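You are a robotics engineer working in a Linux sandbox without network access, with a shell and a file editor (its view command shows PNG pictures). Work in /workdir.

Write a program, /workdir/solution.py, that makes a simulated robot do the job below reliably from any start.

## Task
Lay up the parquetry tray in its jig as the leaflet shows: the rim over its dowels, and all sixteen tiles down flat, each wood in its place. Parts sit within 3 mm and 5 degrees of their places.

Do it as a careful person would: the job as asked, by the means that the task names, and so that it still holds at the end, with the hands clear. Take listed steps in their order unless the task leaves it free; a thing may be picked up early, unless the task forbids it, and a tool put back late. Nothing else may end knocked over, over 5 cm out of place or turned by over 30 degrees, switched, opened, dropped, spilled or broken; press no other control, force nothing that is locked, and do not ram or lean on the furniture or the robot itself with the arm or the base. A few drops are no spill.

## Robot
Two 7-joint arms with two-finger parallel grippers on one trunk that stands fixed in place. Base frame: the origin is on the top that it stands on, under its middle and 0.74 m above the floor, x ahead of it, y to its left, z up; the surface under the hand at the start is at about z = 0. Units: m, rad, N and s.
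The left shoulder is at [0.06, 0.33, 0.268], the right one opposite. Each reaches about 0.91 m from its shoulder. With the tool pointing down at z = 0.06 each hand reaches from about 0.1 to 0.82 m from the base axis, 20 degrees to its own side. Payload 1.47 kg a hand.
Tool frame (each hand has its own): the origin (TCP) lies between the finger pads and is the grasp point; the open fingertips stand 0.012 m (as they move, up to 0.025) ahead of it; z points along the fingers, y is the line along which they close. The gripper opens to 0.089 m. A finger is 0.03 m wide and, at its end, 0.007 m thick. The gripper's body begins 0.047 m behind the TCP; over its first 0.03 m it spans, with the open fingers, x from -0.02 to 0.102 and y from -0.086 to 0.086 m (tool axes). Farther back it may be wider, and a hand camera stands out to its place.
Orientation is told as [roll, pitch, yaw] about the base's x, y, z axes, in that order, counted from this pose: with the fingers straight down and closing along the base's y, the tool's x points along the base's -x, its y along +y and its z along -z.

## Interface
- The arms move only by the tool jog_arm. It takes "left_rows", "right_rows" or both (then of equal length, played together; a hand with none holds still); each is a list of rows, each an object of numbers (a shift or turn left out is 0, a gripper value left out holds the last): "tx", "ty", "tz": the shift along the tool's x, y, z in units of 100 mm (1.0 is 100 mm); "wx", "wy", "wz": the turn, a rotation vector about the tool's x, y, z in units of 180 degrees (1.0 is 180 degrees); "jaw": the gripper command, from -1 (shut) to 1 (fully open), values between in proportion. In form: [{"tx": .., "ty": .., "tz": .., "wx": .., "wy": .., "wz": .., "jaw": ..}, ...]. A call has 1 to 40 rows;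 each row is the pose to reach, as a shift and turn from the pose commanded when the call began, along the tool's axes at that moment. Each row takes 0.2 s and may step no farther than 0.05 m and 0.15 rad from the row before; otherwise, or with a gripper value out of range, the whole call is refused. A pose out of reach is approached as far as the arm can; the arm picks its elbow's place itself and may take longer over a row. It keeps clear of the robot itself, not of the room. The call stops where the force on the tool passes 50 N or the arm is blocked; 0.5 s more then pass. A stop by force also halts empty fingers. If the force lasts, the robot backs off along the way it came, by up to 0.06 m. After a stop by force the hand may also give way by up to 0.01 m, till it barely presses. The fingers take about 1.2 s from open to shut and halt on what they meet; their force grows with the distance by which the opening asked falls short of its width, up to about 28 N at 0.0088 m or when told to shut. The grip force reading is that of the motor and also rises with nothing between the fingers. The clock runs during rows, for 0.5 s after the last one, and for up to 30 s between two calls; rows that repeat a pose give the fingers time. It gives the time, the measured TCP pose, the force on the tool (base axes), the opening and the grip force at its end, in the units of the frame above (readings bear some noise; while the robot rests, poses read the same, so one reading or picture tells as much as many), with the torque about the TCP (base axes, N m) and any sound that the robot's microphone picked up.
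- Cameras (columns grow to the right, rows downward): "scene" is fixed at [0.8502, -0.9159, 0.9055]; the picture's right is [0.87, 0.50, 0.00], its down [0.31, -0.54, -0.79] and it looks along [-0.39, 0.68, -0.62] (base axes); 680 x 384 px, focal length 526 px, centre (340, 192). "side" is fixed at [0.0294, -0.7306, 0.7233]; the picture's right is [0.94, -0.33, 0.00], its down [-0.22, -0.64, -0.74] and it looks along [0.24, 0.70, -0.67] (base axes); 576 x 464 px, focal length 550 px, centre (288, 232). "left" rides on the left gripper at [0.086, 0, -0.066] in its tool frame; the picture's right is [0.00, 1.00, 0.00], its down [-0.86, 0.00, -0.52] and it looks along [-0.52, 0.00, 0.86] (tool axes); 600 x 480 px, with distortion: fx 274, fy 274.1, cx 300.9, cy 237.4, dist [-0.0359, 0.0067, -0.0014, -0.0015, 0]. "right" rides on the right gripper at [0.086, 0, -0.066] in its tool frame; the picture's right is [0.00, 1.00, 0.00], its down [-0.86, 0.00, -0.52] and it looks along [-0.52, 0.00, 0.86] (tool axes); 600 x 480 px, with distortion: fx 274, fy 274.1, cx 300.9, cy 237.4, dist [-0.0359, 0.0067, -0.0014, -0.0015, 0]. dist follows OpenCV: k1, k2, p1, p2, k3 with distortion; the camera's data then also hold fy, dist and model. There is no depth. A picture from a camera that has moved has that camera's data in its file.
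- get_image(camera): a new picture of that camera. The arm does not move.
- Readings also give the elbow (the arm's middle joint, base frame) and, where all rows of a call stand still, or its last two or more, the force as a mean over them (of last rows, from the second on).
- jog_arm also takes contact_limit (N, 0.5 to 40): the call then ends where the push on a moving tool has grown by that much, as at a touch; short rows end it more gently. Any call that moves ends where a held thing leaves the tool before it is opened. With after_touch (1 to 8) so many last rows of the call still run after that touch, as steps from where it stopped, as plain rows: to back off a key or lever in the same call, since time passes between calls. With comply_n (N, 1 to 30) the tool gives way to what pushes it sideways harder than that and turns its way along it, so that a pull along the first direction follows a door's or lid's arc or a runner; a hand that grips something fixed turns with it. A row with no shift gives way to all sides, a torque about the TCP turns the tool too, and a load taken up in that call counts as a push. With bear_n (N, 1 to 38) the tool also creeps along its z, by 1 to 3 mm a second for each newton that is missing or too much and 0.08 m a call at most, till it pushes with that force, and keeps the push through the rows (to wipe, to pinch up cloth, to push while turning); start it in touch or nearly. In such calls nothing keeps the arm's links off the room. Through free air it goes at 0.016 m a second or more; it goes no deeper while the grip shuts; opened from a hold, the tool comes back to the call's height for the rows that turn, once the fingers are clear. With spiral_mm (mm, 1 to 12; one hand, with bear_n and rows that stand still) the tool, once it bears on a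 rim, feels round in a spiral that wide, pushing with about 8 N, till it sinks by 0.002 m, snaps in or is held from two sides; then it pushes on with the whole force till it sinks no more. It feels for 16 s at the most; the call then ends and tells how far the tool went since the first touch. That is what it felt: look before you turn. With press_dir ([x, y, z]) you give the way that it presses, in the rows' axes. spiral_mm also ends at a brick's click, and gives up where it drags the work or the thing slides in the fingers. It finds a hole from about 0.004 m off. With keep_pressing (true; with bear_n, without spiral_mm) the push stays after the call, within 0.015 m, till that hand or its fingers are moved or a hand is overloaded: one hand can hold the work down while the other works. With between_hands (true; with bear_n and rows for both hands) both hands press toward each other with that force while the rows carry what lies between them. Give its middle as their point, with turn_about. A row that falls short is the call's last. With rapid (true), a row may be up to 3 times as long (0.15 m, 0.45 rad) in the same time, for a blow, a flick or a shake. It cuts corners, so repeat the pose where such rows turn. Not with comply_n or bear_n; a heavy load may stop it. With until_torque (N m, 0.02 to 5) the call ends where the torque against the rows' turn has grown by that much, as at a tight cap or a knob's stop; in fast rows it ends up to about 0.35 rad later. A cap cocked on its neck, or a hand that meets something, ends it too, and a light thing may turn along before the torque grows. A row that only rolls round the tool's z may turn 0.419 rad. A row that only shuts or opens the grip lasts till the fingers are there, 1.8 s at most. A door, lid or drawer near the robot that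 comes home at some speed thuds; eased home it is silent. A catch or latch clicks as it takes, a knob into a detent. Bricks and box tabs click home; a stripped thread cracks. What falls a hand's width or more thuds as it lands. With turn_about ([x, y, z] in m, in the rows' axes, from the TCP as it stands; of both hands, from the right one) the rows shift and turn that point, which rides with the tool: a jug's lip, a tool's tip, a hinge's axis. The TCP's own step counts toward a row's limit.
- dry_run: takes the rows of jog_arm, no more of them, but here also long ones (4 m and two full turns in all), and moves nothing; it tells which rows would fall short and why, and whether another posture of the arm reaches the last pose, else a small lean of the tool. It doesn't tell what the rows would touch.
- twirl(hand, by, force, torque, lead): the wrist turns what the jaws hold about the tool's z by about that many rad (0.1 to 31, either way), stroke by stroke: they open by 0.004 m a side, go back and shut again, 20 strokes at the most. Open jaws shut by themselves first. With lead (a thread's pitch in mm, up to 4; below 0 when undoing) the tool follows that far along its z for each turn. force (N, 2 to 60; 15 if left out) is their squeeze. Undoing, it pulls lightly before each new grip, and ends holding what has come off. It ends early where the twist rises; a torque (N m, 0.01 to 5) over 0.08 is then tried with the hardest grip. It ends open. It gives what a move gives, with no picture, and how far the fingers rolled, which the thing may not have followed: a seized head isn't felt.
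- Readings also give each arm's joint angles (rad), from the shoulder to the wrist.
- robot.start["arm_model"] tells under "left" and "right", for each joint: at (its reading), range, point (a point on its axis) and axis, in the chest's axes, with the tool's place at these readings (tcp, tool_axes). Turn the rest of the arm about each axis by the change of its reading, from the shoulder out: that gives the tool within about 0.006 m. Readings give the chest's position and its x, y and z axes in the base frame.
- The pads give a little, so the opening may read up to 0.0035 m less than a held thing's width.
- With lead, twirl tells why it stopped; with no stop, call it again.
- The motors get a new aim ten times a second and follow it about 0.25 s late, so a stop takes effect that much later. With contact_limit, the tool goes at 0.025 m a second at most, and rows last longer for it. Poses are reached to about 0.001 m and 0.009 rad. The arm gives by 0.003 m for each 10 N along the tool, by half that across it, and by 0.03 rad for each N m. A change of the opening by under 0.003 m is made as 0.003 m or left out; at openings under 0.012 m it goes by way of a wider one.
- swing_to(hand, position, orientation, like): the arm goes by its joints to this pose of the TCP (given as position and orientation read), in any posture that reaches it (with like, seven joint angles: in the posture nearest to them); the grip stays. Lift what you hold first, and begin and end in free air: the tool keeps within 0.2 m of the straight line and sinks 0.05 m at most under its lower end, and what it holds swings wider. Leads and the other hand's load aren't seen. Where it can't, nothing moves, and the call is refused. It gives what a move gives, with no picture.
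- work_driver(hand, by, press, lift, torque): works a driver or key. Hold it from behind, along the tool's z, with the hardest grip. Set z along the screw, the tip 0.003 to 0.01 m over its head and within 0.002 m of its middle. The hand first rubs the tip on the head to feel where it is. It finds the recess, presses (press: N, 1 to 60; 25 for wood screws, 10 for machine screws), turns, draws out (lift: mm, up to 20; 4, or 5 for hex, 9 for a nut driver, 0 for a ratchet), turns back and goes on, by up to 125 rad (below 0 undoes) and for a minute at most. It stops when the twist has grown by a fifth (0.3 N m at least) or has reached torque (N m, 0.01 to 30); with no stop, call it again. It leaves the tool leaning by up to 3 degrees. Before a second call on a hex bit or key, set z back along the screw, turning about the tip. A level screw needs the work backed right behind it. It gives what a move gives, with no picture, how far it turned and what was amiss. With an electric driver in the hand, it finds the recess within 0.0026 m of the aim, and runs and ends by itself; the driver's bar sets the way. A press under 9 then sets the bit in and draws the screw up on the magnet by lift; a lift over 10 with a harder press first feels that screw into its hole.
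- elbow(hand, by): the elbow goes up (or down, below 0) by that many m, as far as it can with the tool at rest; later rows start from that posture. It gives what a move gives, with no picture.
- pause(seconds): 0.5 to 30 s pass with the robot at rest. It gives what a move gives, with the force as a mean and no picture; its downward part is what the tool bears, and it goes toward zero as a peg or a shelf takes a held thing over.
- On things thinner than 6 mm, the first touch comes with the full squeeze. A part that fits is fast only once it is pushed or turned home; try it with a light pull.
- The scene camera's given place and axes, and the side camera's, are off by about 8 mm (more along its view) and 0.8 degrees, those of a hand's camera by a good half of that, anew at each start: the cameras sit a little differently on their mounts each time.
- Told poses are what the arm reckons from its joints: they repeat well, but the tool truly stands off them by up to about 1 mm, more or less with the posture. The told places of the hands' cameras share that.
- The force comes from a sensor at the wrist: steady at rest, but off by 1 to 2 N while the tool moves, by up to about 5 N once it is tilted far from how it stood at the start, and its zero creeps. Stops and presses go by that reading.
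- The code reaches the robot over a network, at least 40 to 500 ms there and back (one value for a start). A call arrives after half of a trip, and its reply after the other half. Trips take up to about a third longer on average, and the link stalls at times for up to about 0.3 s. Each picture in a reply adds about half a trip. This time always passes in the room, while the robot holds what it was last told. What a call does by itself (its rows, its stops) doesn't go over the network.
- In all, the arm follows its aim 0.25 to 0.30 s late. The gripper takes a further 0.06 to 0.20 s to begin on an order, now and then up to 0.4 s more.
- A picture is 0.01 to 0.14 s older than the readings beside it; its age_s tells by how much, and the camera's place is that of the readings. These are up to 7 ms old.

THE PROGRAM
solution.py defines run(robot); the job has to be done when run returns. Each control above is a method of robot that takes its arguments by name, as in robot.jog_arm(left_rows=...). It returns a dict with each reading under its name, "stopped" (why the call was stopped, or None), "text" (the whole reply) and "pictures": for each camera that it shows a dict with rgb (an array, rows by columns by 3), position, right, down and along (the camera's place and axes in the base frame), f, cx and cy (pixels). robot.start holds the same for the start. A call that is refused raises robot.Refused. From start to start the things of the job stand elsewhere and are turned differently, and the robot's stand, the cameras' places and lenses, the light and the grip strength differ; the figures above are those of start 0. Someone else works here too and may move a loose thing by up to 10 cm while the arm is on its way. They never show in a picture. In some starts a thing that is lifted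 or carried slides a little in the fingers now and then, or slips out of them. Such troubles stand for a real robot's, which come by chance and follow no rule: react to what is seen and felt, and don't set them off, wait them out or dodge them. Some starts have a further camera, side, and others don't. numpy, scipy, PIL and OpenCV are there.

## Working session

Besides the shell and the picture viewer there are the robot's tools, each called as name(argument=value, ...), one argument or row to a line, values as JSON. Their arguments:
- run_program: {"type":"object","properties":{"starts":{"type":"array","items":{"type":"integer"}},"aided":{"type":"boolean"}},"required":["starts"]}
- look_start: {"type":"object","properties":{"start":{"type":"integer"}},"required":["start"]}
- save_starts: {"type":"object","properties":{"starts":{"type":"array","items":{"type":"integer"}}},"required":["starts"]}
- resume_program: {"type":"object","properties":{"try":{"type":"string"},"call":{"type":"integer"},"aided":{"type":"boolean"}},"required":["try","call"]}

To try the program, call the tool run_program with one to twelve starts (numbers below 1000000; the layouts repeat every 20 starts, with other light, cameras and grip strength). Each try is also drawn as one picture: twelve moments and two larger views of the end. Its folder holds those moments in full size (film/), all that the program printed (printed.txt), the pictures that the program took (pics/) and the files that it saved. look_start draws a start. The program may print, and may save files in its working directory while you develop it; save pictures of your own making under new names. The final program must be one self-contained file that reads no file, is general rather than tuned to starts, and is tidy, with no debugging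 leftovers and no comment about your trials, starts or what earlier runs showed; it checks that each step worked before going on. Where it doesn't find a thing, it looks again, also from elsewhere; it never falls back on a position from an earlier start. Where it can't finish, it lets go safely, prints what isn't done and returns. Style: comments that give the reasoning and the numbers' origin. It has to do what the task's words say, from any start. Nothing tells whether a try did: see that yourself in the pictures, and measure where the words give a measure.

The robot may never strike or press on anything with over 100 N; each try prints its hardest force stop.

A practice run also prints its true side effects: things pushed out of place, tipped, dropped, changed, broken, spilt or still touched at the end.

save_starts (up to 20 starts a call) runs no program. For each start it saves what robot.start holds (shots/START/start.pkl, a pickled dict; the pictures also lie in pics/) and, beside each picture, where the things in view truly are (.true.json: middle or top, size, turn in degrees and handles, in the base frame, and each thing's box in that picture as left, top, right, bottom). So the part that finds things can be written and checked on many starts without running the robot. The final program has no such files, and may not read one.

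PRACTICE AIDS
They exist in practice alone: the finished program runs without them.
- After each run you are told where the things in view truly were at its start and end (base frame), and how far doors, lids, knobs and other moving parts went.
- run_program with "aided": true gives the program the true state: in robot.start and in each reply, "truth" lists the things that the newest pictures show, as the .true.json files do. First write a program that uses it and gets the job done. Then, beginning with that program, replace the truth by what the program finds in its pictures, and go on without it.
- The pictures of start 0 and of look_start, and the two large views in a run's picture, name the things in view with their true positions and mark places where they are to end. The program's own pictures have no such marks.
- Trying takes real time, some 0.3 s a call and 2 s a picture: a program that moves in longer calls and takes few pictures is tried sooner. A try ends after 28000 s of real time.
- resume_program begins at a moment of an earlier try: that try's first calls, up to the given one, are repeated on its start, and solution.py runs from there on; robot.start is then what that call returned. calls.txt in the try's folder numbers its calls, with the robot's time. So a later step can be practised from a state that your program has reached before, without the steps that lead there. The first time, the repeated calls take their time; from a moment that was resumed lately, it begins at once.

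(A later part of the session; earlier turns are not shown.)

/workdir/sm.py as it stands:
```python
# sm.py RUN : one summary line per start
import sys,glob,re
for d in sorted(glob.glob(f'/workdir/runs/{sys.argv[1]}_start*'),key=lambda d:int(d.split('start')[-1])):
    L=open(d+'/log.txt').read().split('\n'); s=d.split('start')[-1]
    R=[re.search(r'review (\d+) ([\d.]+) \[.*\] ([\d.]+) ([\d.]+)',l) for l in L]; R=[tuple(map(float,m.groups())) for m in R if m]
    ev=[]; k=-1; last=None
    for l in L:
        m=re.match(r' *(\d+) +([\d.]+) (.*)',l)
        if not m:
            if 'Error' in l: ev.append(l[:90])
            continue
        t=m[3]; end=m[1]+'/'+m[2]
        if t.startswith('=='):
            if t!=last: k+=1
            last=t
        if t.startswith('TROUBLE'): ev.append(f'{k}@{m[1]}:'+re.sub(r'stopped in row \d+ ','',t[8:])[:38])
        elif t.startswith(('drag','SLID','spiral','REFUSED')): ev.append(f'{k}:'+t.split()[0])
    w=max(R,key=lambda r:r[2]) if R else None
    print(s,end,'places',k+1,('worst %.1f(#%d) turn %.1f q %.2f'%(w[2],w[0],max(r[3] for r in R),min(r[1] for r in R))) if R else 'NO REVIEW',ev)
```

run_program(
  starts=[400,501,503,505,507,509,512,515,516,520,526,534],
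)

```text
start 400: the program ran to its end; ended at 1397 s after 741 calls; force stops 0; side effects: none; picture: runs/027_start400/film.png
truly, at the start (base frame, m): rim rail middle [0.475, 0.18, 0.013], turned -82.0 degrees; rim end middle [0.337, -0.381, 0.013], turned -88.0 degrees; rim rail middle [0.486, -0.01, 0.013], turned -90.0 degrees; rim end middle [0.384, 0.588, 0.013], turned 61.0 degrees; maple tile middle [0.465, 0.342, 0.007], turned -121.0 degrees; maple tile middle [0.386, -0.142, 0.007], turned -61.0 degrees; maple tile middle [0.386, 0.434, 0.007], turned -120.0 degrees; maple tile middle [0.125, -0.135, 0.007], turned -45.0 degrees; maple tile middle [0.307, 0.342, 0.007], turned -120.0 degrees; maple tile middle [0.386, -0.234, 0.007], turned -57.0 degrees; walnut tile middle [0.149, 0.252, 0.007], turned -104.0 degrees; walnut tile middle [0.465, 0.434, 0.007], turned -119.0 degrees; walnut tile middle [0.202, 0.429, 0.007], turned -139.0 degrees; walnut tile middle [0.31, -0.262, 0.007], turned -93.0 degrees; walnut tile middle [0.557, -0.205, 0.007], turned -62.0 degrees; walnut tile middle [0.386, 0.342, 0.007], turned -119.0 degrees
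truly, at the end (base frame, m): rim rail middle [0.406, 0.1, 0.032], turned 90.0 degrees; rim end middle [0.31, -0.02, 0.032], turned -90.0 degrees; rim rail middle [0.214, 0.101, 0.032], turned -90.0 degrees; rim end middle [0.31, 0.221, 0.032], turned 90.0 degrees; maple tile middle [0.332, 0.114, 0.026], turned 60.0 degrees; maple tile middle [0.245, 0.163, 0.026], turned -120.0 degrees; maple tile middle [0.245, 0.113, 0.026], turned -120.0 degrees; maple tile middle [0.288, 0.038, 0.026], turned -120.0 degrees; maple tile middle [0.375, 0.038, 0.026], turned -120.0 degrees; maple tile middle [0.288, 0.188, 0.026], turned 60.0 degrees; walnut tile middle [0.332, 0.038, 0.026], turned -61.0 degrees; walnut tile middle [0.288, 0.114, 0.026], turned 120.0 degrees; walnut tile middle [0.245, 0.038, 0.026], turned 120.0 degrees; walnut tile middle [0.375, 0.163, 0.026], turned 120.0 degrees; walnut tile middle [0.331, 0.188, 0.026], turned -60.0 degrees; walnut tile middle [0.375, 0.114, 0.026], turned 120.0 degrees

start 501: the program ran to its end; ended at 1036 s after 574 calls; force stops 0; side effects: none; picture: runs/027_start501/film.png
truly, at the start (base frame, m): rim rail middle [0.482, 0.094, 0.013], turned -77.0 degrees; rim end middle [0.272, -0.492, 0.013], turned -97.0 degrees; rim rail middle [0.483, -0.094, 0.013], turned -80.0 degrees; rim end middle [0.293, 0.459, 0.013], turned 92.0 degrees; maple tile middle [0.465, 0.242, 0.007], turned -121.0 degrees; maple tile middle [0.383, -0.23, 0.007], turned -69.0 degrees; maple tile middle [0.386, 0.334, 0.007], turned -120.0 degrees; maple tile middle [0.217, -0.226, 0.007], turned -83.0 degrees; maple tile middle [0.307, 0.242, 0.007], turned -120.0 degrees; maple tile middle [0.386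, -0.334, 0.007], turned -57.0 degrees; walnut tile middle [0.145, 0.236, 0.007], turned -139.0 degrees; walnut tile middle [0.549, 0.262, 0.007], turned -119.0 degrees; walnut tile middle [0.214, 0.337, 0.007], turned -115.0 degrees; walnut tile middle [0.307, -0.334, 0.007], turned -62.0 degrees; walnut tile middle [0.544, -0.342, 0.007], turned -42.0 degrees; walnut tile middle [0.387, 0.242, 0.007], turned -114.0 degrees
truly, at the end (base frame, m): rim rail middle [0.405, 0.001, 0.032], turned 90.0 degrees; rim end middle [0.31, -0.12, 0.032], turned -90.0 degrees; rim rail middle [0.214, 0.0, 0.032], turned -90.0 degrees; rim end middle [0.31, 0.12, 0.032], turned 90.0 degrees; maple tile middle [0.332, 0.014, 0.026], turned -120.0 degrees; maple tile middle [0.245, 0.063, 0.026], turned -120.0 degrees; maple tile middle [0.375, -0.062, 0.026], turned 60.0 degrees; maple tile middle [0.288, -0.062, 0.026], turned -120.0 degrees; maple tile middle [0.245, 0.013, 0.026], turned -120.0 degrees; maple tile middle [0.288, 0.088, 0.026], turned 60.0 degrees; walnut tile middle [0.332, -0.062, 0.026], turned 120.0 degrees; walnut tile middle [0.288, 0.014, 0.026], turned 120.0 degrees; walnut tile middle [0.245, -0.062, 0.026], turned 120.0 degrees; walnut tile middle [0.374, 0.063, 0.026], turned -60.0 degrees; walnut tile middle [0.331, 0.088, 0.026], turned 120.0 degrees; walnut tile middle [0.375, 0.014, 0.026], turned -60.0 degrees

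start 503: the program ran to its end; ended at 1054 s after 637 calls; force stops 0; side effects: none; picture: runs/027_start503/film.png
truly, at the start (base frame, m): rim rail middle [0.491, -0.015, 0.013], turned -85.0 degrees; rim end middle [0.31, -0.594, 0.013], turned -99.0 degrees; rim rail middle [0.486, -0.21, 0.013], turned -90.0 degrees; rim end middle [0.347, 0.401, 0.013], turned 109.0 degrees; maple tile middle [0.48, 0.137, 0.007], turned -99.0 degrees; maple tile middle [0.386, -0.342, 0.007], turned -61.0 degrees; maple tile middle [0.386, 0.234, 0.007], turned -120.0 degrees; maple tile middle [0.163, -0.327, 0.007], turned -87.0 degrees; maple tile middle [0.313, 0.127, 0.007], turned -109.0 degrees; maple tile middle [0.385, -0.439, 0.007], turned -62.0 degrees; walnut tile middle [0.121, 0.124, 0.007], turned -94.0 degrees; walnut tile middle [0.508, 0.246, 0.007], turned -117.0 degrees; walnut tile middle [0.16, 0.247, 0.007], turned -106.0 degrees; walnut tile middle [0.312, -0.464, 0.007], turned -73.0 degrees; walnut tile middle [0.54, -0.41, 0.007], turned -80.0 degrees; walnut tile middle [0.386, 0.142, 0.007], turned -119.0 degrees
truly, at the end (base frame, m): rim rail middle [0.214, -0.099, 0.032], turned -90.0 degrees; rim end middle [0.31, -0.22, 0.032], turned -90.0 degrees; rim rail middle [0.405, -0.1, 0.032], turned 90.0 degrees; rim end middle [0.31, 0.021, 0.032], turned 90.0 degrees; maple tile middle [0.332, -0.086, 0.026], turned -120.0 degrees; maple tile middle [0.245, -0.087, 0.026], turned 60.0 degrees; maple tile middle [0.375, -0.162, 0.026], turned -120.0 degrees; maple tile middle [0.288, -0.162, 0.026], turned 60.0 degrees; maple tile middle [0.245, -0.037, 0.026], turned -120.0 degrees; maple tile middle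 [0.289, -0.012, 0.026], turned 60.0 degrees; walnut tile middle [0.245, -0.162, 0.026], turned 120.0 degrees; walnut tile middle [0.375, -0.086, 0.026], turned -60.0 degrees; walnut tile middle [0.332, -0.162, 0.026], turned -60.0 degrees; walnut tile middle [0.374, -0.037, 0.026], turned -60.0 degrees; walnut tile middle [0.288, -0.086, 0.026], turned -60.0 degrees; walnut tile middle [0.331, -0.012, 0.026], turned -60.0 degrees

start 505: the program ran to its end; ended at 784 s after 491 calls; force stops 0; side effects: none; picture: runs/027_start505/film.png
truly, at the start (base frame, m): rim rail middle [0.484, -0.001, 0.013], turned -96.0 degrees; rim end middle [0.321, -0.573, 0.013], turned -107.0 degrees; rim rail middle [0.479, -0.198, 0.013], turned -76.0 degrees; rim end middle [0.338, 0.358, 0.013], turned 93.0 degrees; maple tile middle [0.465, 0.142, 0.007], turned -121.0 degrees; maple tile middle [0.386, -0.342, 0.007], turned -61.0 degrees; maple tile middle [0.386, 0.234, 0.007], turned -120.0 degrees; maple tile middle [0.179, -0.336, 0.007], turned -47.0 degrees; maple tile middle [0.312, 0.117, 0.007], turned -106.0 degrees; maple tile middle [0.386, -0.434, 0.007], turned -57.0 degrees; walnut tile middle [0.137, 0.083, 0.007], turned -126.0 degrees; walnut tile middle [0.465, 0.234, 0.007], turned -119.0 degrees; walnut tile middle [0.16, 0.246, 0.007], turned -116.0 degrees; walnut tile middle [0.307, -0.434, 0.007], turned -62.0 degrees; walnut tile middle [0.576, -0.383, 0.007], turned -44.0 degrees; walnut tile middle [0.386, 0.142, 0.007], turned -119.0 degrees
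truly, at the end (base frame, m): rim rail middle [0.405, -0.1, 0.032], turned 90.0 degrees; rim end middle [0.31, -0.22, 0.032], turned -90.0 degrees; rim rail middle [0.214, -0.1, 0.032], turned -90.0 degrees; rim end middle [0.31, 0.02, 0.032], turned 90.0 degrees; maple tile middle [0.331, -0.086, 0.026], turned -120.0 degrees; maple tile middle [0.245, -0.087, 0.026], turned 60.0 degrees; maple tile middle [0.375, -0.162, 0.026], turned -120.0 degrees; maple tile middle [0.288, -0.162, 0.026], turned 60.0 degrees; maple tile middle [0.245, -0.037, 0.026], turned -120.0 degrees; maple tile middle [0.288, -0.012, 0.026], turned 60.0 degrees; walnut tile middle [0.331, -0.012, 0.026], turned -60.0 degrees; walnut tile middle [0.245, -0.162, 0.026], turned 120.0 degrees; walnut tile middle [0.331, -0.162, 0.026], turned -60.0 degrees; walnut tile middle [0.374, -0.087, 0.026], turned -60.0 degrees; walnut tile middle [0.374, -0.037, 0.026], turned -60.0 degrees; walnut tile middle [0.288, -0.087, 0.026], turned -60.0 degrees

start 507: the program ran to its end; ended at 1207 s after 616 calls; force stops 0; side effects: none; picture: runs/027_start507/film.png
truly, at the start (base frame, m): rim rail middle [0.465, 0.08, 0.013], turned -93.0 degrees; rim end middle [0.381, -0.459, 0.013], turned -90.0 degrees; rim rail middle [0.486, -0.11, 0.013], turned -90.0 degrees; rim end middle [0.335, 0.465, 0.013], turned 84.0 degrees; maple tile middle [0.465, 0.242, 0.007], turned -121.0 degrees; maple tile middle [0.386, -0.242, 0.007], turned -61.0 degrees; maple tile middle [0.379, 0.339, 0.007], turned -102.0 degrees; maple tile middle [0.124, -0.215, 0.007], turned -54.0 degrees; maple tile middle [0.307, 0.242, 0.007], turned -120.0 degrees; maple tile middle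 [0.386, -0.334, 0.007], turned -57.0 degrees; walnut tile middle [0.158, 0.219, 0.007], turned -126.0 degrees; walnut tile middle [0.551, 0.266, 0.007], turned -112.0 degrees; walnut tile middle [0.2, 0.336, 0.007], turned -113.0 degrees; walnut tile middle [0.307, -0.334, 0.007], turned -62.0 degrees; walnut tile middle [0.46, -0.35, 0.007], turned -95.0 degrees; walnut tile middle [0.386, 0.242, 0.007], turned -119.0 degrees
truly, at the end (base frame, m): rim rail middle [0.406, 0.0, 0.032], turned 90.0 degrees; rim end middle [0.31, -0.12, 0.032], turned -90.0 degrees; rim rail middle [0.214, 0.001, 0.032], turned -90.0 degrees; rim end middle [0.31, 0.121, 0.032], turned 90.0 degrees; maple tile middle [0.245, 0.013, 0.026], turned -120.0 degrees; maple tile middle [0.245, 0.063, 0.026], turned -120.0 degrees; maple tile middle [0.332, 0.014, 0.026], turned -120.0 degrees; maple tile middle [0.288, -0.062, 0.026], turned -120.0 degrees; maple tile middle [0.375, -0.062, 0.026], turned -120.0 degrees; maple tile middle [0.289, 0.088, 0.026], turned 60.0 degrees; walnut tile middle [0.331, -0.062, 0.026], turned -60.0 degrees; walnut tile middle [0.288, 0.014, 0.026], turned 120.0 degrees; walnut tile middle [0.245, -0.062, 0.026], turned 120.0 degrees; walnut tile middle [0.375, 0.014, 0.026], turned 120.0 degrees; walnut tile middle [0.332, 0.088, 0.026], turned -60.0 degrees; walnut tile middle [0.375, 0.063, 0.026], turned -60.0 degrees

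start 509: the program ran to its end; ended at 791 s after 544 calls; force stops 0; side effects: none; picture: runs/027_start509/film.png
truly, at the start (base frame, m): rim rail middle [0.459, 0.107, 0.013], turned -90.0 degrees; rim end middle [0.22, -0.493, 0.013], turned -83.0 degrees; rim rail middle [0.529, -0.117, 0.013], turned -92.0 degrees; rim end middle [0.422, 0.475, 0.013], turned 94.0 degrees; maple tile middle [0.465, 0.242, 0.007], turned -121.0 degrees; maple tile middle [0.386, -0.242, 0.007], turned -61.0 degrees; maple tile middle [0.386, 0.334, 0.007], turned -120.0 degrees; maple tile middle [0.179, -0.249, 0.007], turned -25.0 degrees; maple tile middle [0.316, 0.216, 0.007], turned -102.0 degrees; maple tile middle [0.387, -0.346, 0.007], turned -61.0 degrees; walnut tile middle [0.118, 0.131, 0.007], turned -121.0 degrees; walnut tile middle [0.511, 0.358, 0.007], turned -100.0 degrees; walnut tile middle [0.165, 0.278, 0.007], turned -104.0 degrees; walnut tile middle [0.307, -0.334, 0.007], turned -62.0 degrees; walnut tile middle [0.466, -0.365, 0.007], turned -77.0 degrees; walnut tile middle [0.386, 0.242, 0.007], turned -119.0 degrees
truly, at the end (base frame, m): rim rail middle [0.214, 0.0, 0.032], turned -90.0 degrees; rim end middle [0.309, -0.12, 0.032], turned -90.0 degrees; rim rail middle [0.405, 0.0, 0.032], turned 90.0 degrees; rim end middle [0.31, 0.12, 0.032], turned 90.0 degrees; maple tile middle [0.245, 0.013, 0.026], turned -120.0 degrees; maple tile middle [0.245, 0.063, 0.026], turned -120.0 degrees; maple tile middle [0.331, 0.014, 0.026], turned -120.0 degrees; maple tile middle [0.287, -0.062, 0.026], turned 60.0 degrees; maple tile middle [0.375, -0.062, 0.026], turned -120.0 degrees; maple tile middle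 [0.288, 0.088, 0.026], turned 60.0 degrees; walnut tile middle [0.245, -0.062, 0.026], turned 120.0 degrees; walnut tile middle [0.288, 0.014, 0.026], turned 120.0 degrees; walnut tile middle [0.332, -0.062, 0.026], turned -60.0 degrees; walnut tile middle [0.374, 0.063, 0.026], turned -60.0 degrees; walnut tile middle [0.331, 0.088, 0.026], turned -60.0 degrees; walnut tile middle [0.374, 0.013, 0.026], turned -60.0 degrees

start 512: the program ran to its end; ended at 848 s after 520 calls; force stops 0; side effects: none; picture: runs/027_start512/film.png
truly, at the start (base frame, m): rim rail middle [0.484, 0.204, 0.013], turned -94.0 degrees; rim end middle [0.299, -0.406, 0.013], turned -65.0 degrees; rim rail middle [0.505, -0.01, 0.013], turned -92.0 degrees; rim end middle [0.248, 0.577, 0.013], turned 70.0 degrees; maple tile middle [0.465, 0.342, 0.007], turned -121.0 degrees; maple tile middle [0.386, -0.142, 0.007], turned -61.0 degrees; maple tile middle [0.386, 0.434, 0.007], turned -120.0 degrees; maple tile middle [0.17, -0.126, 0.007], turned -71.0 degrees; maple tile middle [0.307, 0.342, 0.007], turned -120.0 degrees; maple tile middle [0.386, -0.234, 0.007], turned -57.0 degrees; walnut tile middle [0.224, 0.313, 0.007], turned -100.0 degrees; walnut tile middle [0.554, 0.408, 0.007], turned -98.0 degrees; walnut tile middle [0.195, 0.422, 0.007], turned -125.0 degrees; walnut tile middle [0.307, -0.234, 0.007], turned -62.0 degrees; walnut tile middle [0.5, -0.251, 0.007], turned -39.0 degrees; walnut tile middle [0.386, 0.342, 0.007], turned -119.0 degrees
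truly, at the end (base frame, m): rim rail middle [0.406, 0.101, 0.032], turned 90.0 degrees; rim end middle [0.31, -0.02, 0.032], turned -90.0 degrees; rim rail middle [0.214, 0.101, 0.032], turned -90.0 degrees; rim end middle [0.31, 0.221, 0.032], turned 90.0 degrees; maple tile middle [0.332, 0.114, 0.026], turned -120.0 degrees; maple tile middle [0.245, 0.163, 0.026], turned -120.0 degrees; maple tile middle [0.375, 0.038, 0.026], turned 60.0 degrees; maple tile middle [0.245, 0.113, 0.026], turned -120.0 degrees; maple tile middle [0.288, 0.038, 0.026], turned -120.0 degrees; maple tile middle [0.289, 0.188, 0.026], turned 60.0 degrees; walnut tile middle [0.332, 0.038, 0.026], turned 119.0 degrees; walnut tile middle [0.288, 0.114, 0.026], turned 120.0 degrees; walnut tile middle [0.245, 0.038, 0.026], turned 120.0 degrees; walnut tile middle [0.375, 0.163, 0.026], turned 120.0 degrees; walnut tile middle [0.331, 0.188, 0.026], turned 120.0 degrees; walnut tile middle [0.375, 0.114, 0.026], turned 120.0 degrees

start 515: the program ran to its end; ended at 806 s after 515 calls; force stops 0; side effects: none; picture: runs/027_start515/film.png
truly, at the start (base frame, m): rim rail middle [0.496, 0.079, 0.013], turned -94.0 degrees; rim end middle [0.392, -0.491, 0.013], turned -90.0 degrees; rim rail middle [0.475, -0.109, 0.013], turned -90.0 degrees; rim end middle [0.456, 0.485, 0.013], turned 67.0 degrees; maple tile middle [0.471, 0.227, 0.007], turned -137.0 degrees; maple tile middle [0.392, -0.214, 0.007], turned -74.0 degrees; maple tile middle [0.39, 0.333, 0.007], turned -104.0 degrees; maple tile middle [0.126, -0.209, 0.007], turned -87.0 degrees; maple tile middle [0.304, 0.218, 0.007], turned -113.0 degrees; maple tile middle [0.386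, -0.334, 0.007], turned -57.0 degrees; walnut tile middle [0.142, 0.211, 0.007], turned -120.0 degrees; walnut tile middle [0.599, 0.301, 0.007], turned -101.0 degrees; walnut tile middle [0.183, 0.338, 0.007], turned -149.0 degrees; walnut tile middle [0.307, -0.334, 0.007], turned -62.0 degrees; walnut tile middle [0.511, -0.344, 0.007], turned -35.0 degrees; walnut tile middle [0.386, 0.242, 0.007], turned -119.0 degrees
truly, at the end (base frame, m): rim rail middle [0.405, 0.001, 0.032], turned 90.0 degrees; rim end middle [0.31, -0.12, 0.032], turned -90.0 degrees; rim rail middle [0.214, 0.0, 0.032], turned -90.0 degrees; rim end middle [0.31, 0.12, 0.032], turned 90.0 degrees; maple tile middle [0.375, -0.062, 0.026], turned 60.0 degrees; maple tile middle [0.245, 0.063, 0.026], turned -120.0 degrees; maple tile middle [0.332, 0.014, 0.026], turned -120.0 degrees; maple tile middle [0.288, -0.062, 0.026], turned -120.0 degrees; maple tile middle [0.245, 0.013, 0.026], turned -120.0 degrees; maple tile middle [0.288, 0.088, 0.026], turned 60.0 degrees; walnut tile middle [0.245, -0.062, 0.026], turned -60.0 degrees; walnut tile middle [0.375, 0.014, 0.026], turned 120.0 degrees; walnut tile middle [0.332, -0.062, 0.026], turned 120.0 degrees; walnut tile middle [0.374, 0.063, 0.026], turned -60.0 degrees; walnut tile middle [0.331, 0.088, 0.026], turned 120.0 degrees; walnut tile middle [0.288, 0.014, 0.026], turned 120.0 degrees

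start 516: the program ran to its end; ended at 802 s after 528 calls; force stops 0; side effects: none; picture: runs/027_start516/film.png
truly, at the start (base frame, m): rim rail middle [0.461, 0.083, 0.013], turned -84.0 degrees; rim end middle [0.263, -0.479, 0.013], turned -101.0 degrees; rim rail middle [0.482, -0.109, 0.013], turned -86.0 degrees; rim end middle [0.424, 0.466, 0.013], turned 98.0 degrees; maple tile middle [0.465, 0.242, 0.007], turned -121.0 degrees; maple tile middle [0.386, -0.242, 0.007], turned -61.0 degrees; maple tile middle [0.386, 0.334, 0.007], turned -120.0 degrees; maple tile middle [0.106, -0.188, 0.007], turned -53.0 degrees; maple tile middle [0.307, 0.242, 0.007], turned -120.0 degrees; maple tile middle [0.386, -0.334, 0.007], turned -57.0 degrees; walnut tile middle [0.095, 0.161, 0.007], turned -118.0 degrees; walnut tile middle [0.529, 0.34, 0.007], turned -102.0 degrees; walnut tile middle [0.231, 0.253, 0.007], turned -111.0 degrees; walnut tile middle [0.307, -0.334, 0.007], turned -62.0 degrees; walnut tile middle [0.487, -0.333, 0.007], turned -97.0 degrees; walnut tile middle [0.386, 0.242, 0.007], turned -119.0 degrees
truly, at the end (base frame, m): rim rail middle [0.214, 0.001, 0.032], turned -90.0 degrees; rim end middle [0.31, -0.119, 0.032], turned -90.0 degrees; rim rail middle [0.406, 0.001, 0.032], turned 90.0 degrees; rim end middle [0.31, 0.121, 0.032], turned 90.0 degrees; maple tile middle [0.332, 0.014, 0.026], turned -120.0 degrees; maple tile middle [0.245, 0.063, 0.026], turned -120.0 degrees; maple tile middle [0.375, -0.062, 0.026], turned 60.0 degrees; maple tile middle [0.288, -0.062, 0.026], turned -120.0 degrees; maple tile middle [0.245, 0.013, 0.026], turned -120.0 degrees; maple tile middle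 [0.288, 0.088, 0.026], turned 60.0 degrees; walnut tile middle [0.332, -0.061, 0.026], turned 121.0 degrees; walnut tile middle [0.288, 0.014, 0.026], turned 120.0 degrees; walnut tile middle [0.245, -0.062, 0.026], turned 120.0 degrees; walnut tile middle [0.375, 0.063, 0.026], turned -60.0 degrees; walnut tile middle [0.331, 0.088, 0.026], turned -60.0 degrees; walnut tile middle [0.375, 0.014, 0.026], turned -60.0 degrees

start 520: the program ran to its end; ended at 848 s after 537 calls; force stops 0; side effects: none; picture: runs/027_start520/film.png
truly, at the start (base frame, m): rim rail middle [0.475, 0.18, 0.013], turned -82.0 degrees; rim end middle [0.337, -0.381, 0.013], turned -88.0 degrees; rim rail middle [0.486, -0.01, 0.013], turned -90.0 degrees; rim end middle [0.384, 0.589, 0.013], turned 61.0 degrees; maple tile middle [0.465, 0.342, 0.007], turned -121.0 degrees; maple tile middle [0.386, -0.142, 0.007], turned -61.0 degrees; maple tile middle [0.386, 0.434, 0.007], turned -120.0 degrees; maple tile middle [0.125, -0.135, 0.007], turned -45.0 degrees; maple tile middle [0.307, 0.342, 0.007], turned -120.0 degrees; maple tile middle [0.386, -0.234, 0.007], turned -57.0 degrees; walnut tile middle [0.149, 0.252, 0.007], turned -104.0 degrees; walnut tile middle [0.465, 0.434, 0.007], turned -119.0 degrees; walnut tile middle [0.202, 0.429, 0.007], turned -139.0 degrees; walnut tile middle [0.31, -0.262, 0.007], turned -93.0 degrees; walnut tile middle [0.557, -0.205, 0.007], turned -62.0 degrees; walnut tile middle [0.386, 0.342, 0.007], turned -119.0 degrees
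truly, at the end (base frame, m): rim rail middle [0.406, 0.1, 0.032], turned 90.0 degrees; rim end middle [0.31, -0.02, 0.032], turned -90.0 degrees; rim rail middle [0.214, 0.101, 0.032], turned -90.0 degrees; rim end middle [0.31, 0.221, 0.032], turned 90.0 degrees; maple tile middle [0.332, 0.114, 0.026], turned 60.0 degrees; maple tile middle [0.245, 0.163, 0.026], turned -120.0 degrees; maple tile middle [0.245, 0.113, 0.026], turned -120.0 degrees; maple tile middle [0.288, 0.039, 0.026], turned -120.0 degrees; maple tile middle [0.375, 0.038, 0.026], turned 60.0 degrees; maple tile middle [0.289, 0.188, 0.026], turned 60.0 degrees; walnut tile middle [0.331, 0.039, 0.026], turned -60.0 degrees; walnut tile middle [0.288, 0.114, 0.026], turned 120.0 degrees; walnut tile middle [0.245, 0.038, 0.026], turned 120.0 degrees; walnut tile middle [0.375, 0.163, 0.026], turned 120.0 degrees; walnut tile middle [0.332, 0.188, 0.026], turned -60.0 degrees; walnut tile middle [0.375, 0.114, 0.026], turned 120.0 degrees
Laid, but not seen within 3 mm and 5 degrees of its place: walnut tile at (-22, 12) mm in the jig

start 526: the program ran to its end; ended at 1151 s after 608 calls; force stops 0; side effects: none; picture: runs/027_start526/film.png
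truly, at the start (base frame, m): rim rail middle [0.455, 0.088, 0.013], turned -96.0 degrees; rim end middle [0.32, -0.481, 0.013], turned -77.0 degrees; rim rail middle [0.492, -0.108, 0.013], turned -85.0 degrees; rim end middle [0.284, 0.465, 0.013], turned 92.0 degrees; maple tile middle [0.465, 0.242, 0.007], turned -121.0 degrees; maple tile middle [0.386, -0.242, 0.007], turned -61.0 degrees; maple tile middle [0.386, 0.334, 0.007], turned -120.0 degrees; maple tile middle [0.142, -0.238, 0.007], turned -86.0 degrees; maple tile middle [0.308, 0.218, 0.007], turned -113.0 degrees; maple tile middle [0.386, -0.334, 0.007], turned -57.0 degrees; walnut tile middle [0.104, 0.138, 0.007], turned -133.0 degrees; walnut tile middle [0.563, 0.32, 0.007], turned -87.0 degrees; walnut tile middle [0.182, 0.287, 0.007], turned -121.0 degrees; walnut tile middle [0.23, -0.233, 0.007], turned -75.0 degrees; walnut tile middle [0.517, -0.352, 0.007], turned -56.0 degrees; walnut tile middle [0.386, 0.242, 0.007], turned -119.0 degrees
truly, at the end (base frame, m): rim rail middle [0.214, 0.0, 0.032], turned -90.0 degrees; rim end middle [0.31, -0.12, 0.032], turned -90.0 degrees; rim rail middle [0.405, 0.0, 0.032], turned 90.0 degrees; rim end middle [0.31, 0.12, 0.032], turned 90.0 degrees; maple tile middle [0.245, 0.013, 0.026], turned -120.0 degrees; maple tile middle [0.245, 0.063, 0.026], turned -120.0 degrees; maple tile middle [0.331, 0.014, 0.026], turned -120.0 degrees; maple tile middle [0.288, -0.062, 0.026], turned -120.0 degrees; maple tile middle [0.375, -0.062, 0.026], turned -120.0 degrees; maple tile middle [0.288, 0.088, 0.026], turned 60.0 degrees; walnut tile middle [0.245, -0.062, 0.026], turned -60.0 degrees; walnut tile middle [0.374, 0.063, 0.026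], turned -60.0 degrees; walnut tile middle [0.331, -0.062, 0.026], turned 120.0 degrees; walnut tile middle [0.374, 0.014, 0.026], turned -60.0 degrees; walnut tile middle [0.331, 0.088, 0.026], turned 120.0 degrees; walnut tile middle [0.288, 0.014, 0.026], turned 120.0 degrees

start 534: the program ran to its end; ended at 1141 s after 629 calls; force stops 0; side effects: none; picture: runs/027_start534/film.png
truly, at the start (base frame, m): rim rail middle [0.414, 0.332, 0.013], turned -92.0 degrees; rim end middle [0.341, -0.246, 0.013], turned -122.0 degrees; rim rail middle [0.424, 0.146, 0.013], turned -104.0 degrees; rim end middle [0.21, 0.749, 0.013], turned 101.0 degrees; maple tile middle [0.415, 0.492, 0.007], turned -121.0 degrees; maple tile middle [0.336, 0.008, 0.007], turned -61.0 degrees; maple tile middle [0.336, 0.584, 0.007], turned -120.0 degrees; maple tile middle [0.117, 0.034, 0.007], turned -22.0 degrees; maple tile middle [0.257, 0.484, 0.007], turned -117.0 degrees; maple tile middle [0.336, -0.084, 0.007], turned -57.0 degrees; walnut tile middle [0.102, 0.464, 0.007], turned -132.0 degrees; walnut tile middle [0.434, 0.626, 0.007], turned -88.0 degrees; walnut tile middle [0.143, 0.615, 0.007], turned -109.0 degrees; walnut tile middle [0.257, -0.084, 0.007], turned -62.0 degrees; walnut tile middle [0.415, -0.084, 0.007], turned -62.0 degrees; walnut tile middle [0.336, 0.492, 0.007], turned -119.0 degrees
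truly, at the end (base frame, m): rim rail middle [0.356, 0.251, 0.032], turned 90.0 degrees; rim end middle [0.26, 0.13, 0.032], turned -90.0 degrees; rim rail middle [0.164, 0.251, 0.032], turned -90.0 degrees; rim end middle [0.26, 0.371, 0.032], turned 90.0 degrees; maple tile middle [0.238, 0.338, 0.026], turned -120.0 degrees; maple tile middle [0.195, 0.263, 0.026], turned 60.0 degrees; maple tile middle [0.196, 0.313, 0.026], turned -120.0 degrees; maple tile middle [0.238, 0.188, 0.026], turned -120.0 degrees; maple tile middle [0.325, 0.188, 0.026], turned 60.0 degrees; maple tile middle [0.281, 0.264, 0.026], turned 60.0 degrees; walnut tile middle [0.282, 0.188, 0.026], turned 120.0 degrees; walnut tile middle [0.281, 0.338, 0.026], turned 120.0 degrees; walnut tile middle [0.195, 0.188, 0.026], turned 120.0 degrees; walnut tile middle [0.324, 0.313, 0.026], turned -60.0 degrees; walnut tile middle [0.325, 0.264, 0.026], turned -60.0 degrees; walnut tile middle [0.238, 0.263, 0.026], turned 120.0 degrees
```

```bash
cd /workdir; python3 sm.py 027 | cut -c1-260; for s in 400 501 503 505 507 509 512 515 516 520 526 534; do echo "-- $s"; grep -E "TROUBLE|drag |REFUSED|STOPPED" runs/027_start$s/log.txt | cut -c1-110; done
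```

```text
400 738/1383.5 places 20 worst 2.0(#10) turn 2.0 q 0.75 ['0@47:the hand met something on its way down', '0@67:it slipped out of the fingers', '0:drag', '0:SLID', '1:spiral', '3:spiral', '6:SLID', '9@295:it slipped out of the fingers', '9@328:it slipped out of 
501 569/1020.6 places 20 worst 1.8(#13) turn 0.9 q 0.90 ['0:SLID', '0@55:it does not sit in the fingers as it s', '0:SLID', '5@165:it slipped out of the fingers', '16:SLID']
503 633/1039.1 places 20 worst 2.3(#10) turn 1.2 q 0.90 ['3:spiral', '9@205:it slipped out of the fingers', '9@222:it slipped out of the fingers', '12@309:it slipped out of the fingers', '17@447:it slipped out of the fingers', '18:drag', '18:SLID', '19@545:the
505 487/768.4 places 20 worst 2.1(#4) turn 1.2 q 0.80 ['3:spiral']
507 613/1192.6 places 20 worst 2.4(#10) turn 1.6 q 0.80 ['1@66:it slipped out of the fingers', '1:spiral', '2:spiral', '7@205:the fingers did not close on it', '9:SLID', '18@497:it slipped out of the fingers']
509 541/777.8 places 20 worst 2.0(#13) turn 1.3 q 0.74 []
512 517/835.8 places 20 worst 2.3(#10) turn 0.9 q 0.76 ['0:spiral', '1:spiral', '2:spiral', '5@133:the fingers did not close on it']
515 512/792.4 places 20 worst 1.7(#10) turn 1.0 q 0.85 ['1:spiral', '2:spiral']
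516 525/790.1 places 20 worst 2.1(#10) turn 1.2 q 0.89 ['1:spiral', '3:spiral']
520 534/836.6 places 20 worst 3.0(#10) turn 0.8 q 0.83 ['2:spiral', '3@100:the hand met something on its way down', '18@410:the right arm fell short', '19:drag', '19:spiral']
526 605/1136.6 places 20 worst 2.0(#13) turn 1.3 q 0.92 ['1@73:it slipped out of the fingers', '2:spiral', '3:SLID', '6:SLID', '9:SLID', '10@286:it slipped out of the fingers', '18:SLID', '18@494:it slipped out of the fingers', '19@532:it slipped out of the fi
534 626/1127.3 places 20 worst 1.7(#13) turn 1.2 q 0.90 ['-1:REFUSED', '-1@4:it found no way there; nothing moved', '2:spiral', '3:spiral', '8:SLID', '9:SLID', '13@284:it slipped out of the fingers', '14@336:the fingers did not close on it', '14@363:the left a
-- 400
  47  115.6 TROUBLE the hand met something on its way down
  67  162.9 STOPPED stopped in row 5 (left hand): the held thing left the tool; the commanded pose is now the 
  67  162.9 TROUBLE it slipped out of the fingers
  78  186.4 drag [499.29 161.     9.99] [-35.36  35.36   0.  ]
 192  432.4 STOPPED stopped in row 3 (right hand): it sank and bears again, or is held from two sides; the com
 295  602.3 STOPPED stopped in row 14 (left hand): the held thing left the tool; the commanded pose is now the
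 295  602.3 TROUBLE it slipped out of the fingers
 328  666.4 STOPPED stopped in row 9 (left hand): the held thing left the tool; the commanded pose is now the 
 328  666.4 TROUBLE it slipped out of the fingers
 341  694.7 drag [310.28  11.06  19.51] [ 0. 50.  0.]
 507  975.9 STOPPED stopped in row 6 (left hand): the held thing left the tool; the commanded pose is now the 
 507  975.9 TROUBLE it slipped out of the fingers
 591 1122.4 TROUBLE the right arm fell short
 627 1190.8 drag [148.2  252.29  -0.  ] [ -0. -50.   0.]
 659 1256.1 STOPPED stopped in row 5 (left hand): the held thing left the tool; the commanded pose is now the 
 659 1256.1 TROUBLE it slipped out of the fingers
-- 501
  55  129.0 TROUBLE it does not sit in the fingers as it should
 165  336.8 STOPPED stopped in row 11 (right hand): the held thing left the tool; the commanded pose is now th
 165  336.8 TROUBLE it slipped out of the fingers
-- 503
 110  214.1 STOPPED stopped in row 3 (right hand): it sank and bears again, or is held from two sides; the com
 205  343.5 STOPPED stopped in row 9 (right hand): the held thing left the tool; the commanded pose is now the
 205  343.5 TROUBLE it slipped out of the fingers
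 222  379.9 STOPPED stopped in row 17 (right hand): the held thing left the tool; the commanded pose is now th
 222  379.9 TROUBLE it slipped out of the fingers
 309  512.8 STOPPED stopped in row 6 (left hand): the held thing left the tool; the commanded pose is now the 
 309  512.8 TROUBLE it slipped out of the fingers
 447  729.2 STOPPED stopped in row 9 (right hand): the held thing left the tool; the commanded pose is now the
 447  729.2 TROUBLE it slipped out of the fingers
 493  799.4 drag [ 162.66 -327.02   -0.  ] [50.  0.  0.]
 545  895.3 TROUBLE the hand met something on its way down
-- 505
 114  219.3 STOPPED stopped in row 3 (right hand): it sank and bears again, or is held from two sides; the com
-- 507
  66  161.2 STOPPED stopped in row 11 (left hand): the held thing left the tool; the commanded pose is now the
  66  161.2 TROUBLE it slipped out of the fingers
 104  247.7 STOPPED stopped in row 3 (left hand): it sank and bears again, or is held from two sides; the comm
 120  278.4 STOPPED stopped in row 3 (left hand): it sank and bears again, or is held from two sides; the comm
 205  429.6 TROUBLE the fingers did not close on it
 497  969.8 STOPPED stopped in row 8 (right hand): the held thing left the tool; the commanded pose is now the
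 497  969.8 TROUBLE it slipped out of the fingers
-- 509
-- 512
  52  130.1 STOPPED stopped in row 3 (left hand): it sank and bears again, or is held from two sides; the comm
  67  158.9 STOPPED stopped in row 3 (left hand): it sank and bears again, or is held from two sides; the comm
  83  186.3 STOPPED stopped in row 3 (left hand): it sank and bears again, or is held from two sides; the comm
 133  260.7 TROUBLE the fingers did not close on it
-- 515
-- 516
  77  153.3 STOPPED stopped in row 3 (right hand): it sank and bears again, or is held from two sides; the com
 116  218.2 STOPPED stopped in row 3 (right hand): it sank and bears again, or is held from two sides; the com
-- 520
 100  192.4 TROUBLE the hand met something on its way down
 410  637.9 TROUBLE the right arm fell short
 443  696.7 drag [148.97 252.15  -0.  ] [ -0. -50.   0.]
 482  770.6 STOPPED stopped in row 3 (left hand): it sank and bears again, or is held from two sides; the comm
-- 526
  73  166.8 STOPPED stopped in row 6 (right hand): the held thing left the tool; the commanded pose is now the
  73  166.8 TROUBLE it slipped out of the fingers
 145  327.8 STOPPED stopped in row 3 (left hand): it sank and bears again, or is held from two sides; the comm
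 286  568.1 STOPPED stopped in row 8 (left hand): the held thing left the tool; the commanded pose is now the 
 286  568.1 TROUBLE it slipped out of the fingers
 494  923.6 STOPPED stopped in row 5 (right hand): the held thing left the tool; the commanded pose is now the
 494  923.6 TROUBLE it slipped out of the fingers
 532 1007.7 STOPPED stopped in row 15 (left hand): the held thing left the tool; the commanded pose is now the
 532 1007.7 TROUBLE it slipped out of the fingers
-- 534
   4    6.9 REFUSED swing_to it found no way there; nothing moved
   4    6.9 TROUBLE it found no way there; nothing moved
 107  226.2 STOPPED stopped in row 3 (left hand): it sank and bears again, or is held from two sides; the comm
 284  520.6 STOPPED stopped in row 14 (left hand): the held thing left the tool; the commanded pose is now the
 284  520.6 TROUBLE it slipped out of the fingers
 336  609.3 TROUBLE the fingers did not close on it
 363  664.6 TROUBLE the left arm fell short
 399  731.0 TROUBLE the left arm fell short
 446  822.0 STOPPED stopped in row 8 (left hand): the held thing left the tool; the commanded pose is now the 
 446  822.0 TROUBLE it slipped out of the fingers
```

View /workdir/runs/027_start400/film.png

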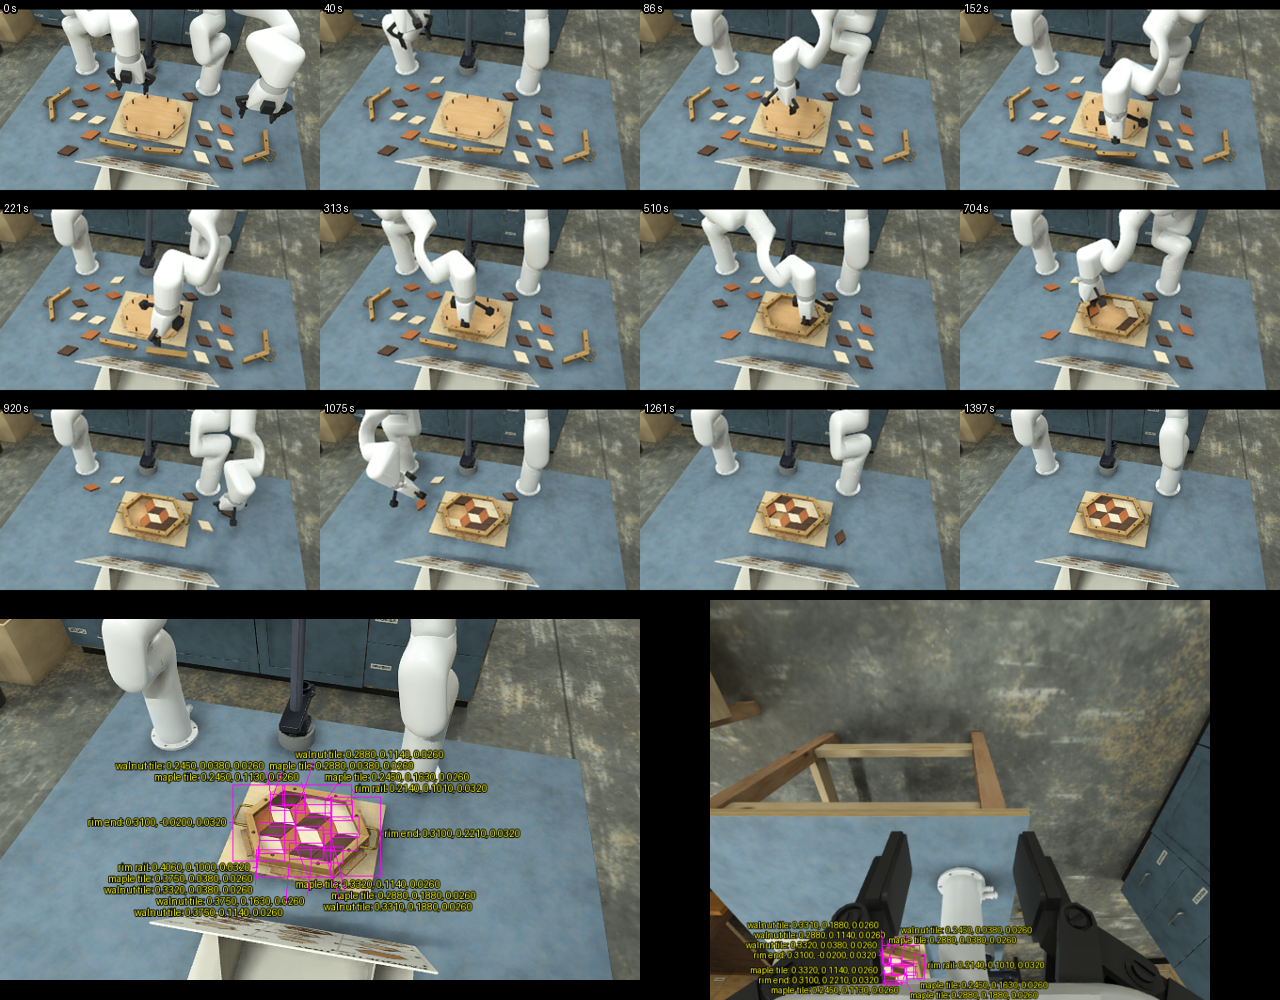

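```bash
cd /workdir; cat lg.sh; X='PIC|look|stray' ./lg.sh 027 400 44 100 | cut -c1-170; echo; X='PIC|look|stray' ./lg.sh 027 520 95 112 | cut -c1-170; echo;  X='PIC|look|stray' ./lg.sh 027 503 538 565 | cut -c1-170; echo; X='PIC|look|stray' ./lg.sh 027 534 325 425 | cut -c1-170; grep -h "review 10 " runs/027_*/log.txt | cut -c13-90
```

```text
#!/bin/bash
# lg.sh run start [from-call] [to-call]
grep -v "  look" /workdir/runs/$1_start$2/log.txt | grep -E '^ *[0-9]+ +[0-9.]+ ' | awk -v a=${3:-0} -v b=${4:-99999} '$1>=a && $1<=b' | sed -E 's/ +/ /g; s/\[ /[/g; s/ \]/]/g; s/hand would fall short//; s/\(1 is at the shoulder\)//' | cut -c1-${W:-150} | grep -vE "${X:-^$}"
 45 110.5 hover left rail [475.39 179.88] True [-0.34 0.2 0. 0. 0. 1.15] 32.00 0.00
 47 115.6 TROUBLE the hand met something on its way down
 60 142.8 hunt oak rail [475.39 179.88] (array([496.95, 159.12, 0.13]), -80, 0)
 60 142.8 == oak rail at (96, 0) mm in the jig
 63 153.3 hover left rail [497.18 159.37] True [0.01 0.28 0. -0. 0. 1.47] 32.40 0.00
 66 161.2 gripped 18.00 [-0.1 0.2 -0.1]
 67 162.9 STOPPED stopped in row 5 (left hand): the held thing left the tool; the commanded pose is now the measured one
 67 162.9 TROUBLE it slipped out of the fingers
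 78 186.4 hunt oak rail [492.87 155.27] (array([499.29, 161. , 9.99]), -86, 90)
 78 186.4 == oak rail at (96, 0) mm in the jig
 78 186.4 drag [499.29 161. 9.99] [-35.36 35.36 0.]
 82 201.4 touch -0.84 [0.3 0.2 0.5]
 96 230.9 hunt oak rail [499.29 161.] (array([463.77, 197.05, 10.31]), -86, 94)
 96 230.9 detour [320. 0. 140.] 90.00
 99 241.3 hover left rail [463.82 196.97] True [-0. 0.03 -0.26 -0.68 -4.15 -0.05] 40.40 90.00

 98 188.8 hover right end [336.77 -406.04] True [0.4 -0.1 -0. 0. -0. -0.77] 32.00 0.00
 100 192.4 TROUBLE the hand met something on its way down
 109 208.9 hunt oak end [336.77 -406.04] (array([317.08, -456.85, -1.32]), -88, 1)
 109 208.9 == oak end at (0, -146) mm in the jig
 111 218.7 hover right end [317.13 -456.9] True [-0.23 -0.18 -0. -0. -0. -0.25] 32.00 0.00

 543 892.6 hover left walnut [159.4 246.98] True [0.26 0.64 -0.18 -5.93 0. -8.48] 57.20 35.00
 545 895.3 TROUBLE the hand met something on its way down
 558 921.2 hunt walnut tile [159.4 246.98] (array([108.65, 234.04, 0.14]), -103, 1)
 558 921.2 == walnut tile at (22, -62) mm in the jig
 558 921.2 detour [210. 120. 0.] 35.00
 560 931.4 hover left walnut [108.14 234.07] True [0.06 0.58 -0.04 0.3 0. 0.42] 56.80 35.00
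 563 935.4 gripped 42.80 [0.9 0.2 0.8]

 325 594.5 close False 7.00 9.68 [-1.7 -2. 0.]
 329 599.2 tile seen 1.00 [-0.73 2.04] -0.19 cherry
 329 599.2 == cherry tile at (-43, -25) mm in the jig
 332 603.4 hover left cherry [414.48 8.34] True [-0.22 -0.06 0. 0. 0. -5.33] 56.70 0.00
 335 607.9 gripped 32.80 [0.1 -0.3 -0.1]
 336 609.3 TROUBLE the fingers did not close on it
 352 641.9 hunt cherry tile [414.48 8.34] (array([337.08, 22.77, -0.48]), 122, 2)
 352 641.9 == cherry tile at (-43, -25) mm in the jig
 355 653.1 hover left cherry [337.53 22.78] True [0.11 0.43 0. 0. 0. 11.55] 56.70 0.00
 358 657.9 gripped 42.90 [-0.1 -0.5 0.7]
 361 662.2 in hand 0.97 False [-0.08 0.28 -5.01]
 363 664.6 TROUBLE the left arm fell short
 366 668.5 in hand 0.97 False [-0.26 0.32 -1.6]
 388 709.7 hunt cherry tile [337.53 22.78] (array([336.65, 22.49, -0.95]), 122, 1)
 388 709.7 == cherry tile at (-43, -25) mm in the jig
 391 718.8 hover left cherry [337.02 22.28] True [1.05 1.54 0. -0. 0. -6.26] 56.70 0.00
 394 723.8 gripped 42.90 [-0.1 -0.6 0.1]
 397 728.6 in hand 1.00 False [-0.43 0.36 -0.35]
 399 731.0 TROUBLE the left arm fell short
 402 735.2 in hand 1.00 False [-0.56 0.3 1.05]
 419 770.2 hunt cherry tile [337.02 22.28] (array([337.37, 22.28, -0.9]), -57, 2)
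 419 770.2 == cherry tile at (-43, -25) mm in the jig
 419 770.2 afar 27.00
 422 781.8 hover left cherry [338.07 22.32] True [1.76 -0.55 0. 0. 0. -3.82] 56.70 0.00
 425 786.6 gripped 42.90 [0.5 -0.5 -0.1]
review 10 0.75 [-0.34  2.  ] 2.03 0.80 ['walnut', 'walnut', 'walnut']
review 10 0.90 [0.38 1.62] 1.67 0.39 ['walnut', 'walnut', 'walnut']
review 10 0.93 [-0.99  2.06] 2.28 1.20 ['walnut', 'walnut', 'walnut']
review 10 0.80 [0.17 0.08] 0.19 1.17 ['walnut', 'walnut', 'walnut']
review 10 0.80 [-0.08  2.36] 2.36 1.12 ['walnut', 'walnut', 'walnut']
review 10 0.74 [0.29 1.48] 1.51 0.01 ['walnut', 'walnut', 'walnut']
review 10 0.76 [-0.9   2.13] 2.32 0.94 ['walnut', 'walnut', 'walnut']
review 10 0.85 [0.48 1.59] 1.66 0.59 ['walnut', 'walnut', 'walnut']
review 10 1.00 [0.17 2.09] 2.10 0.46 ['walnut', 'walnut', 'walnut']
review 10 0.83 [-1.19  2.78] 3.02 0.51 ['walnut', 'walnut', 'oak', 'walnut']
review 10 0.96 [-0.12  2.01] 2.01 0.79 ['walnut', 'walnut', 'walnut']
review 10 0.90 [ 0.45 -0.1 ] 0.46 0.62 ['walnut', 'walnut', 'walnut']
```

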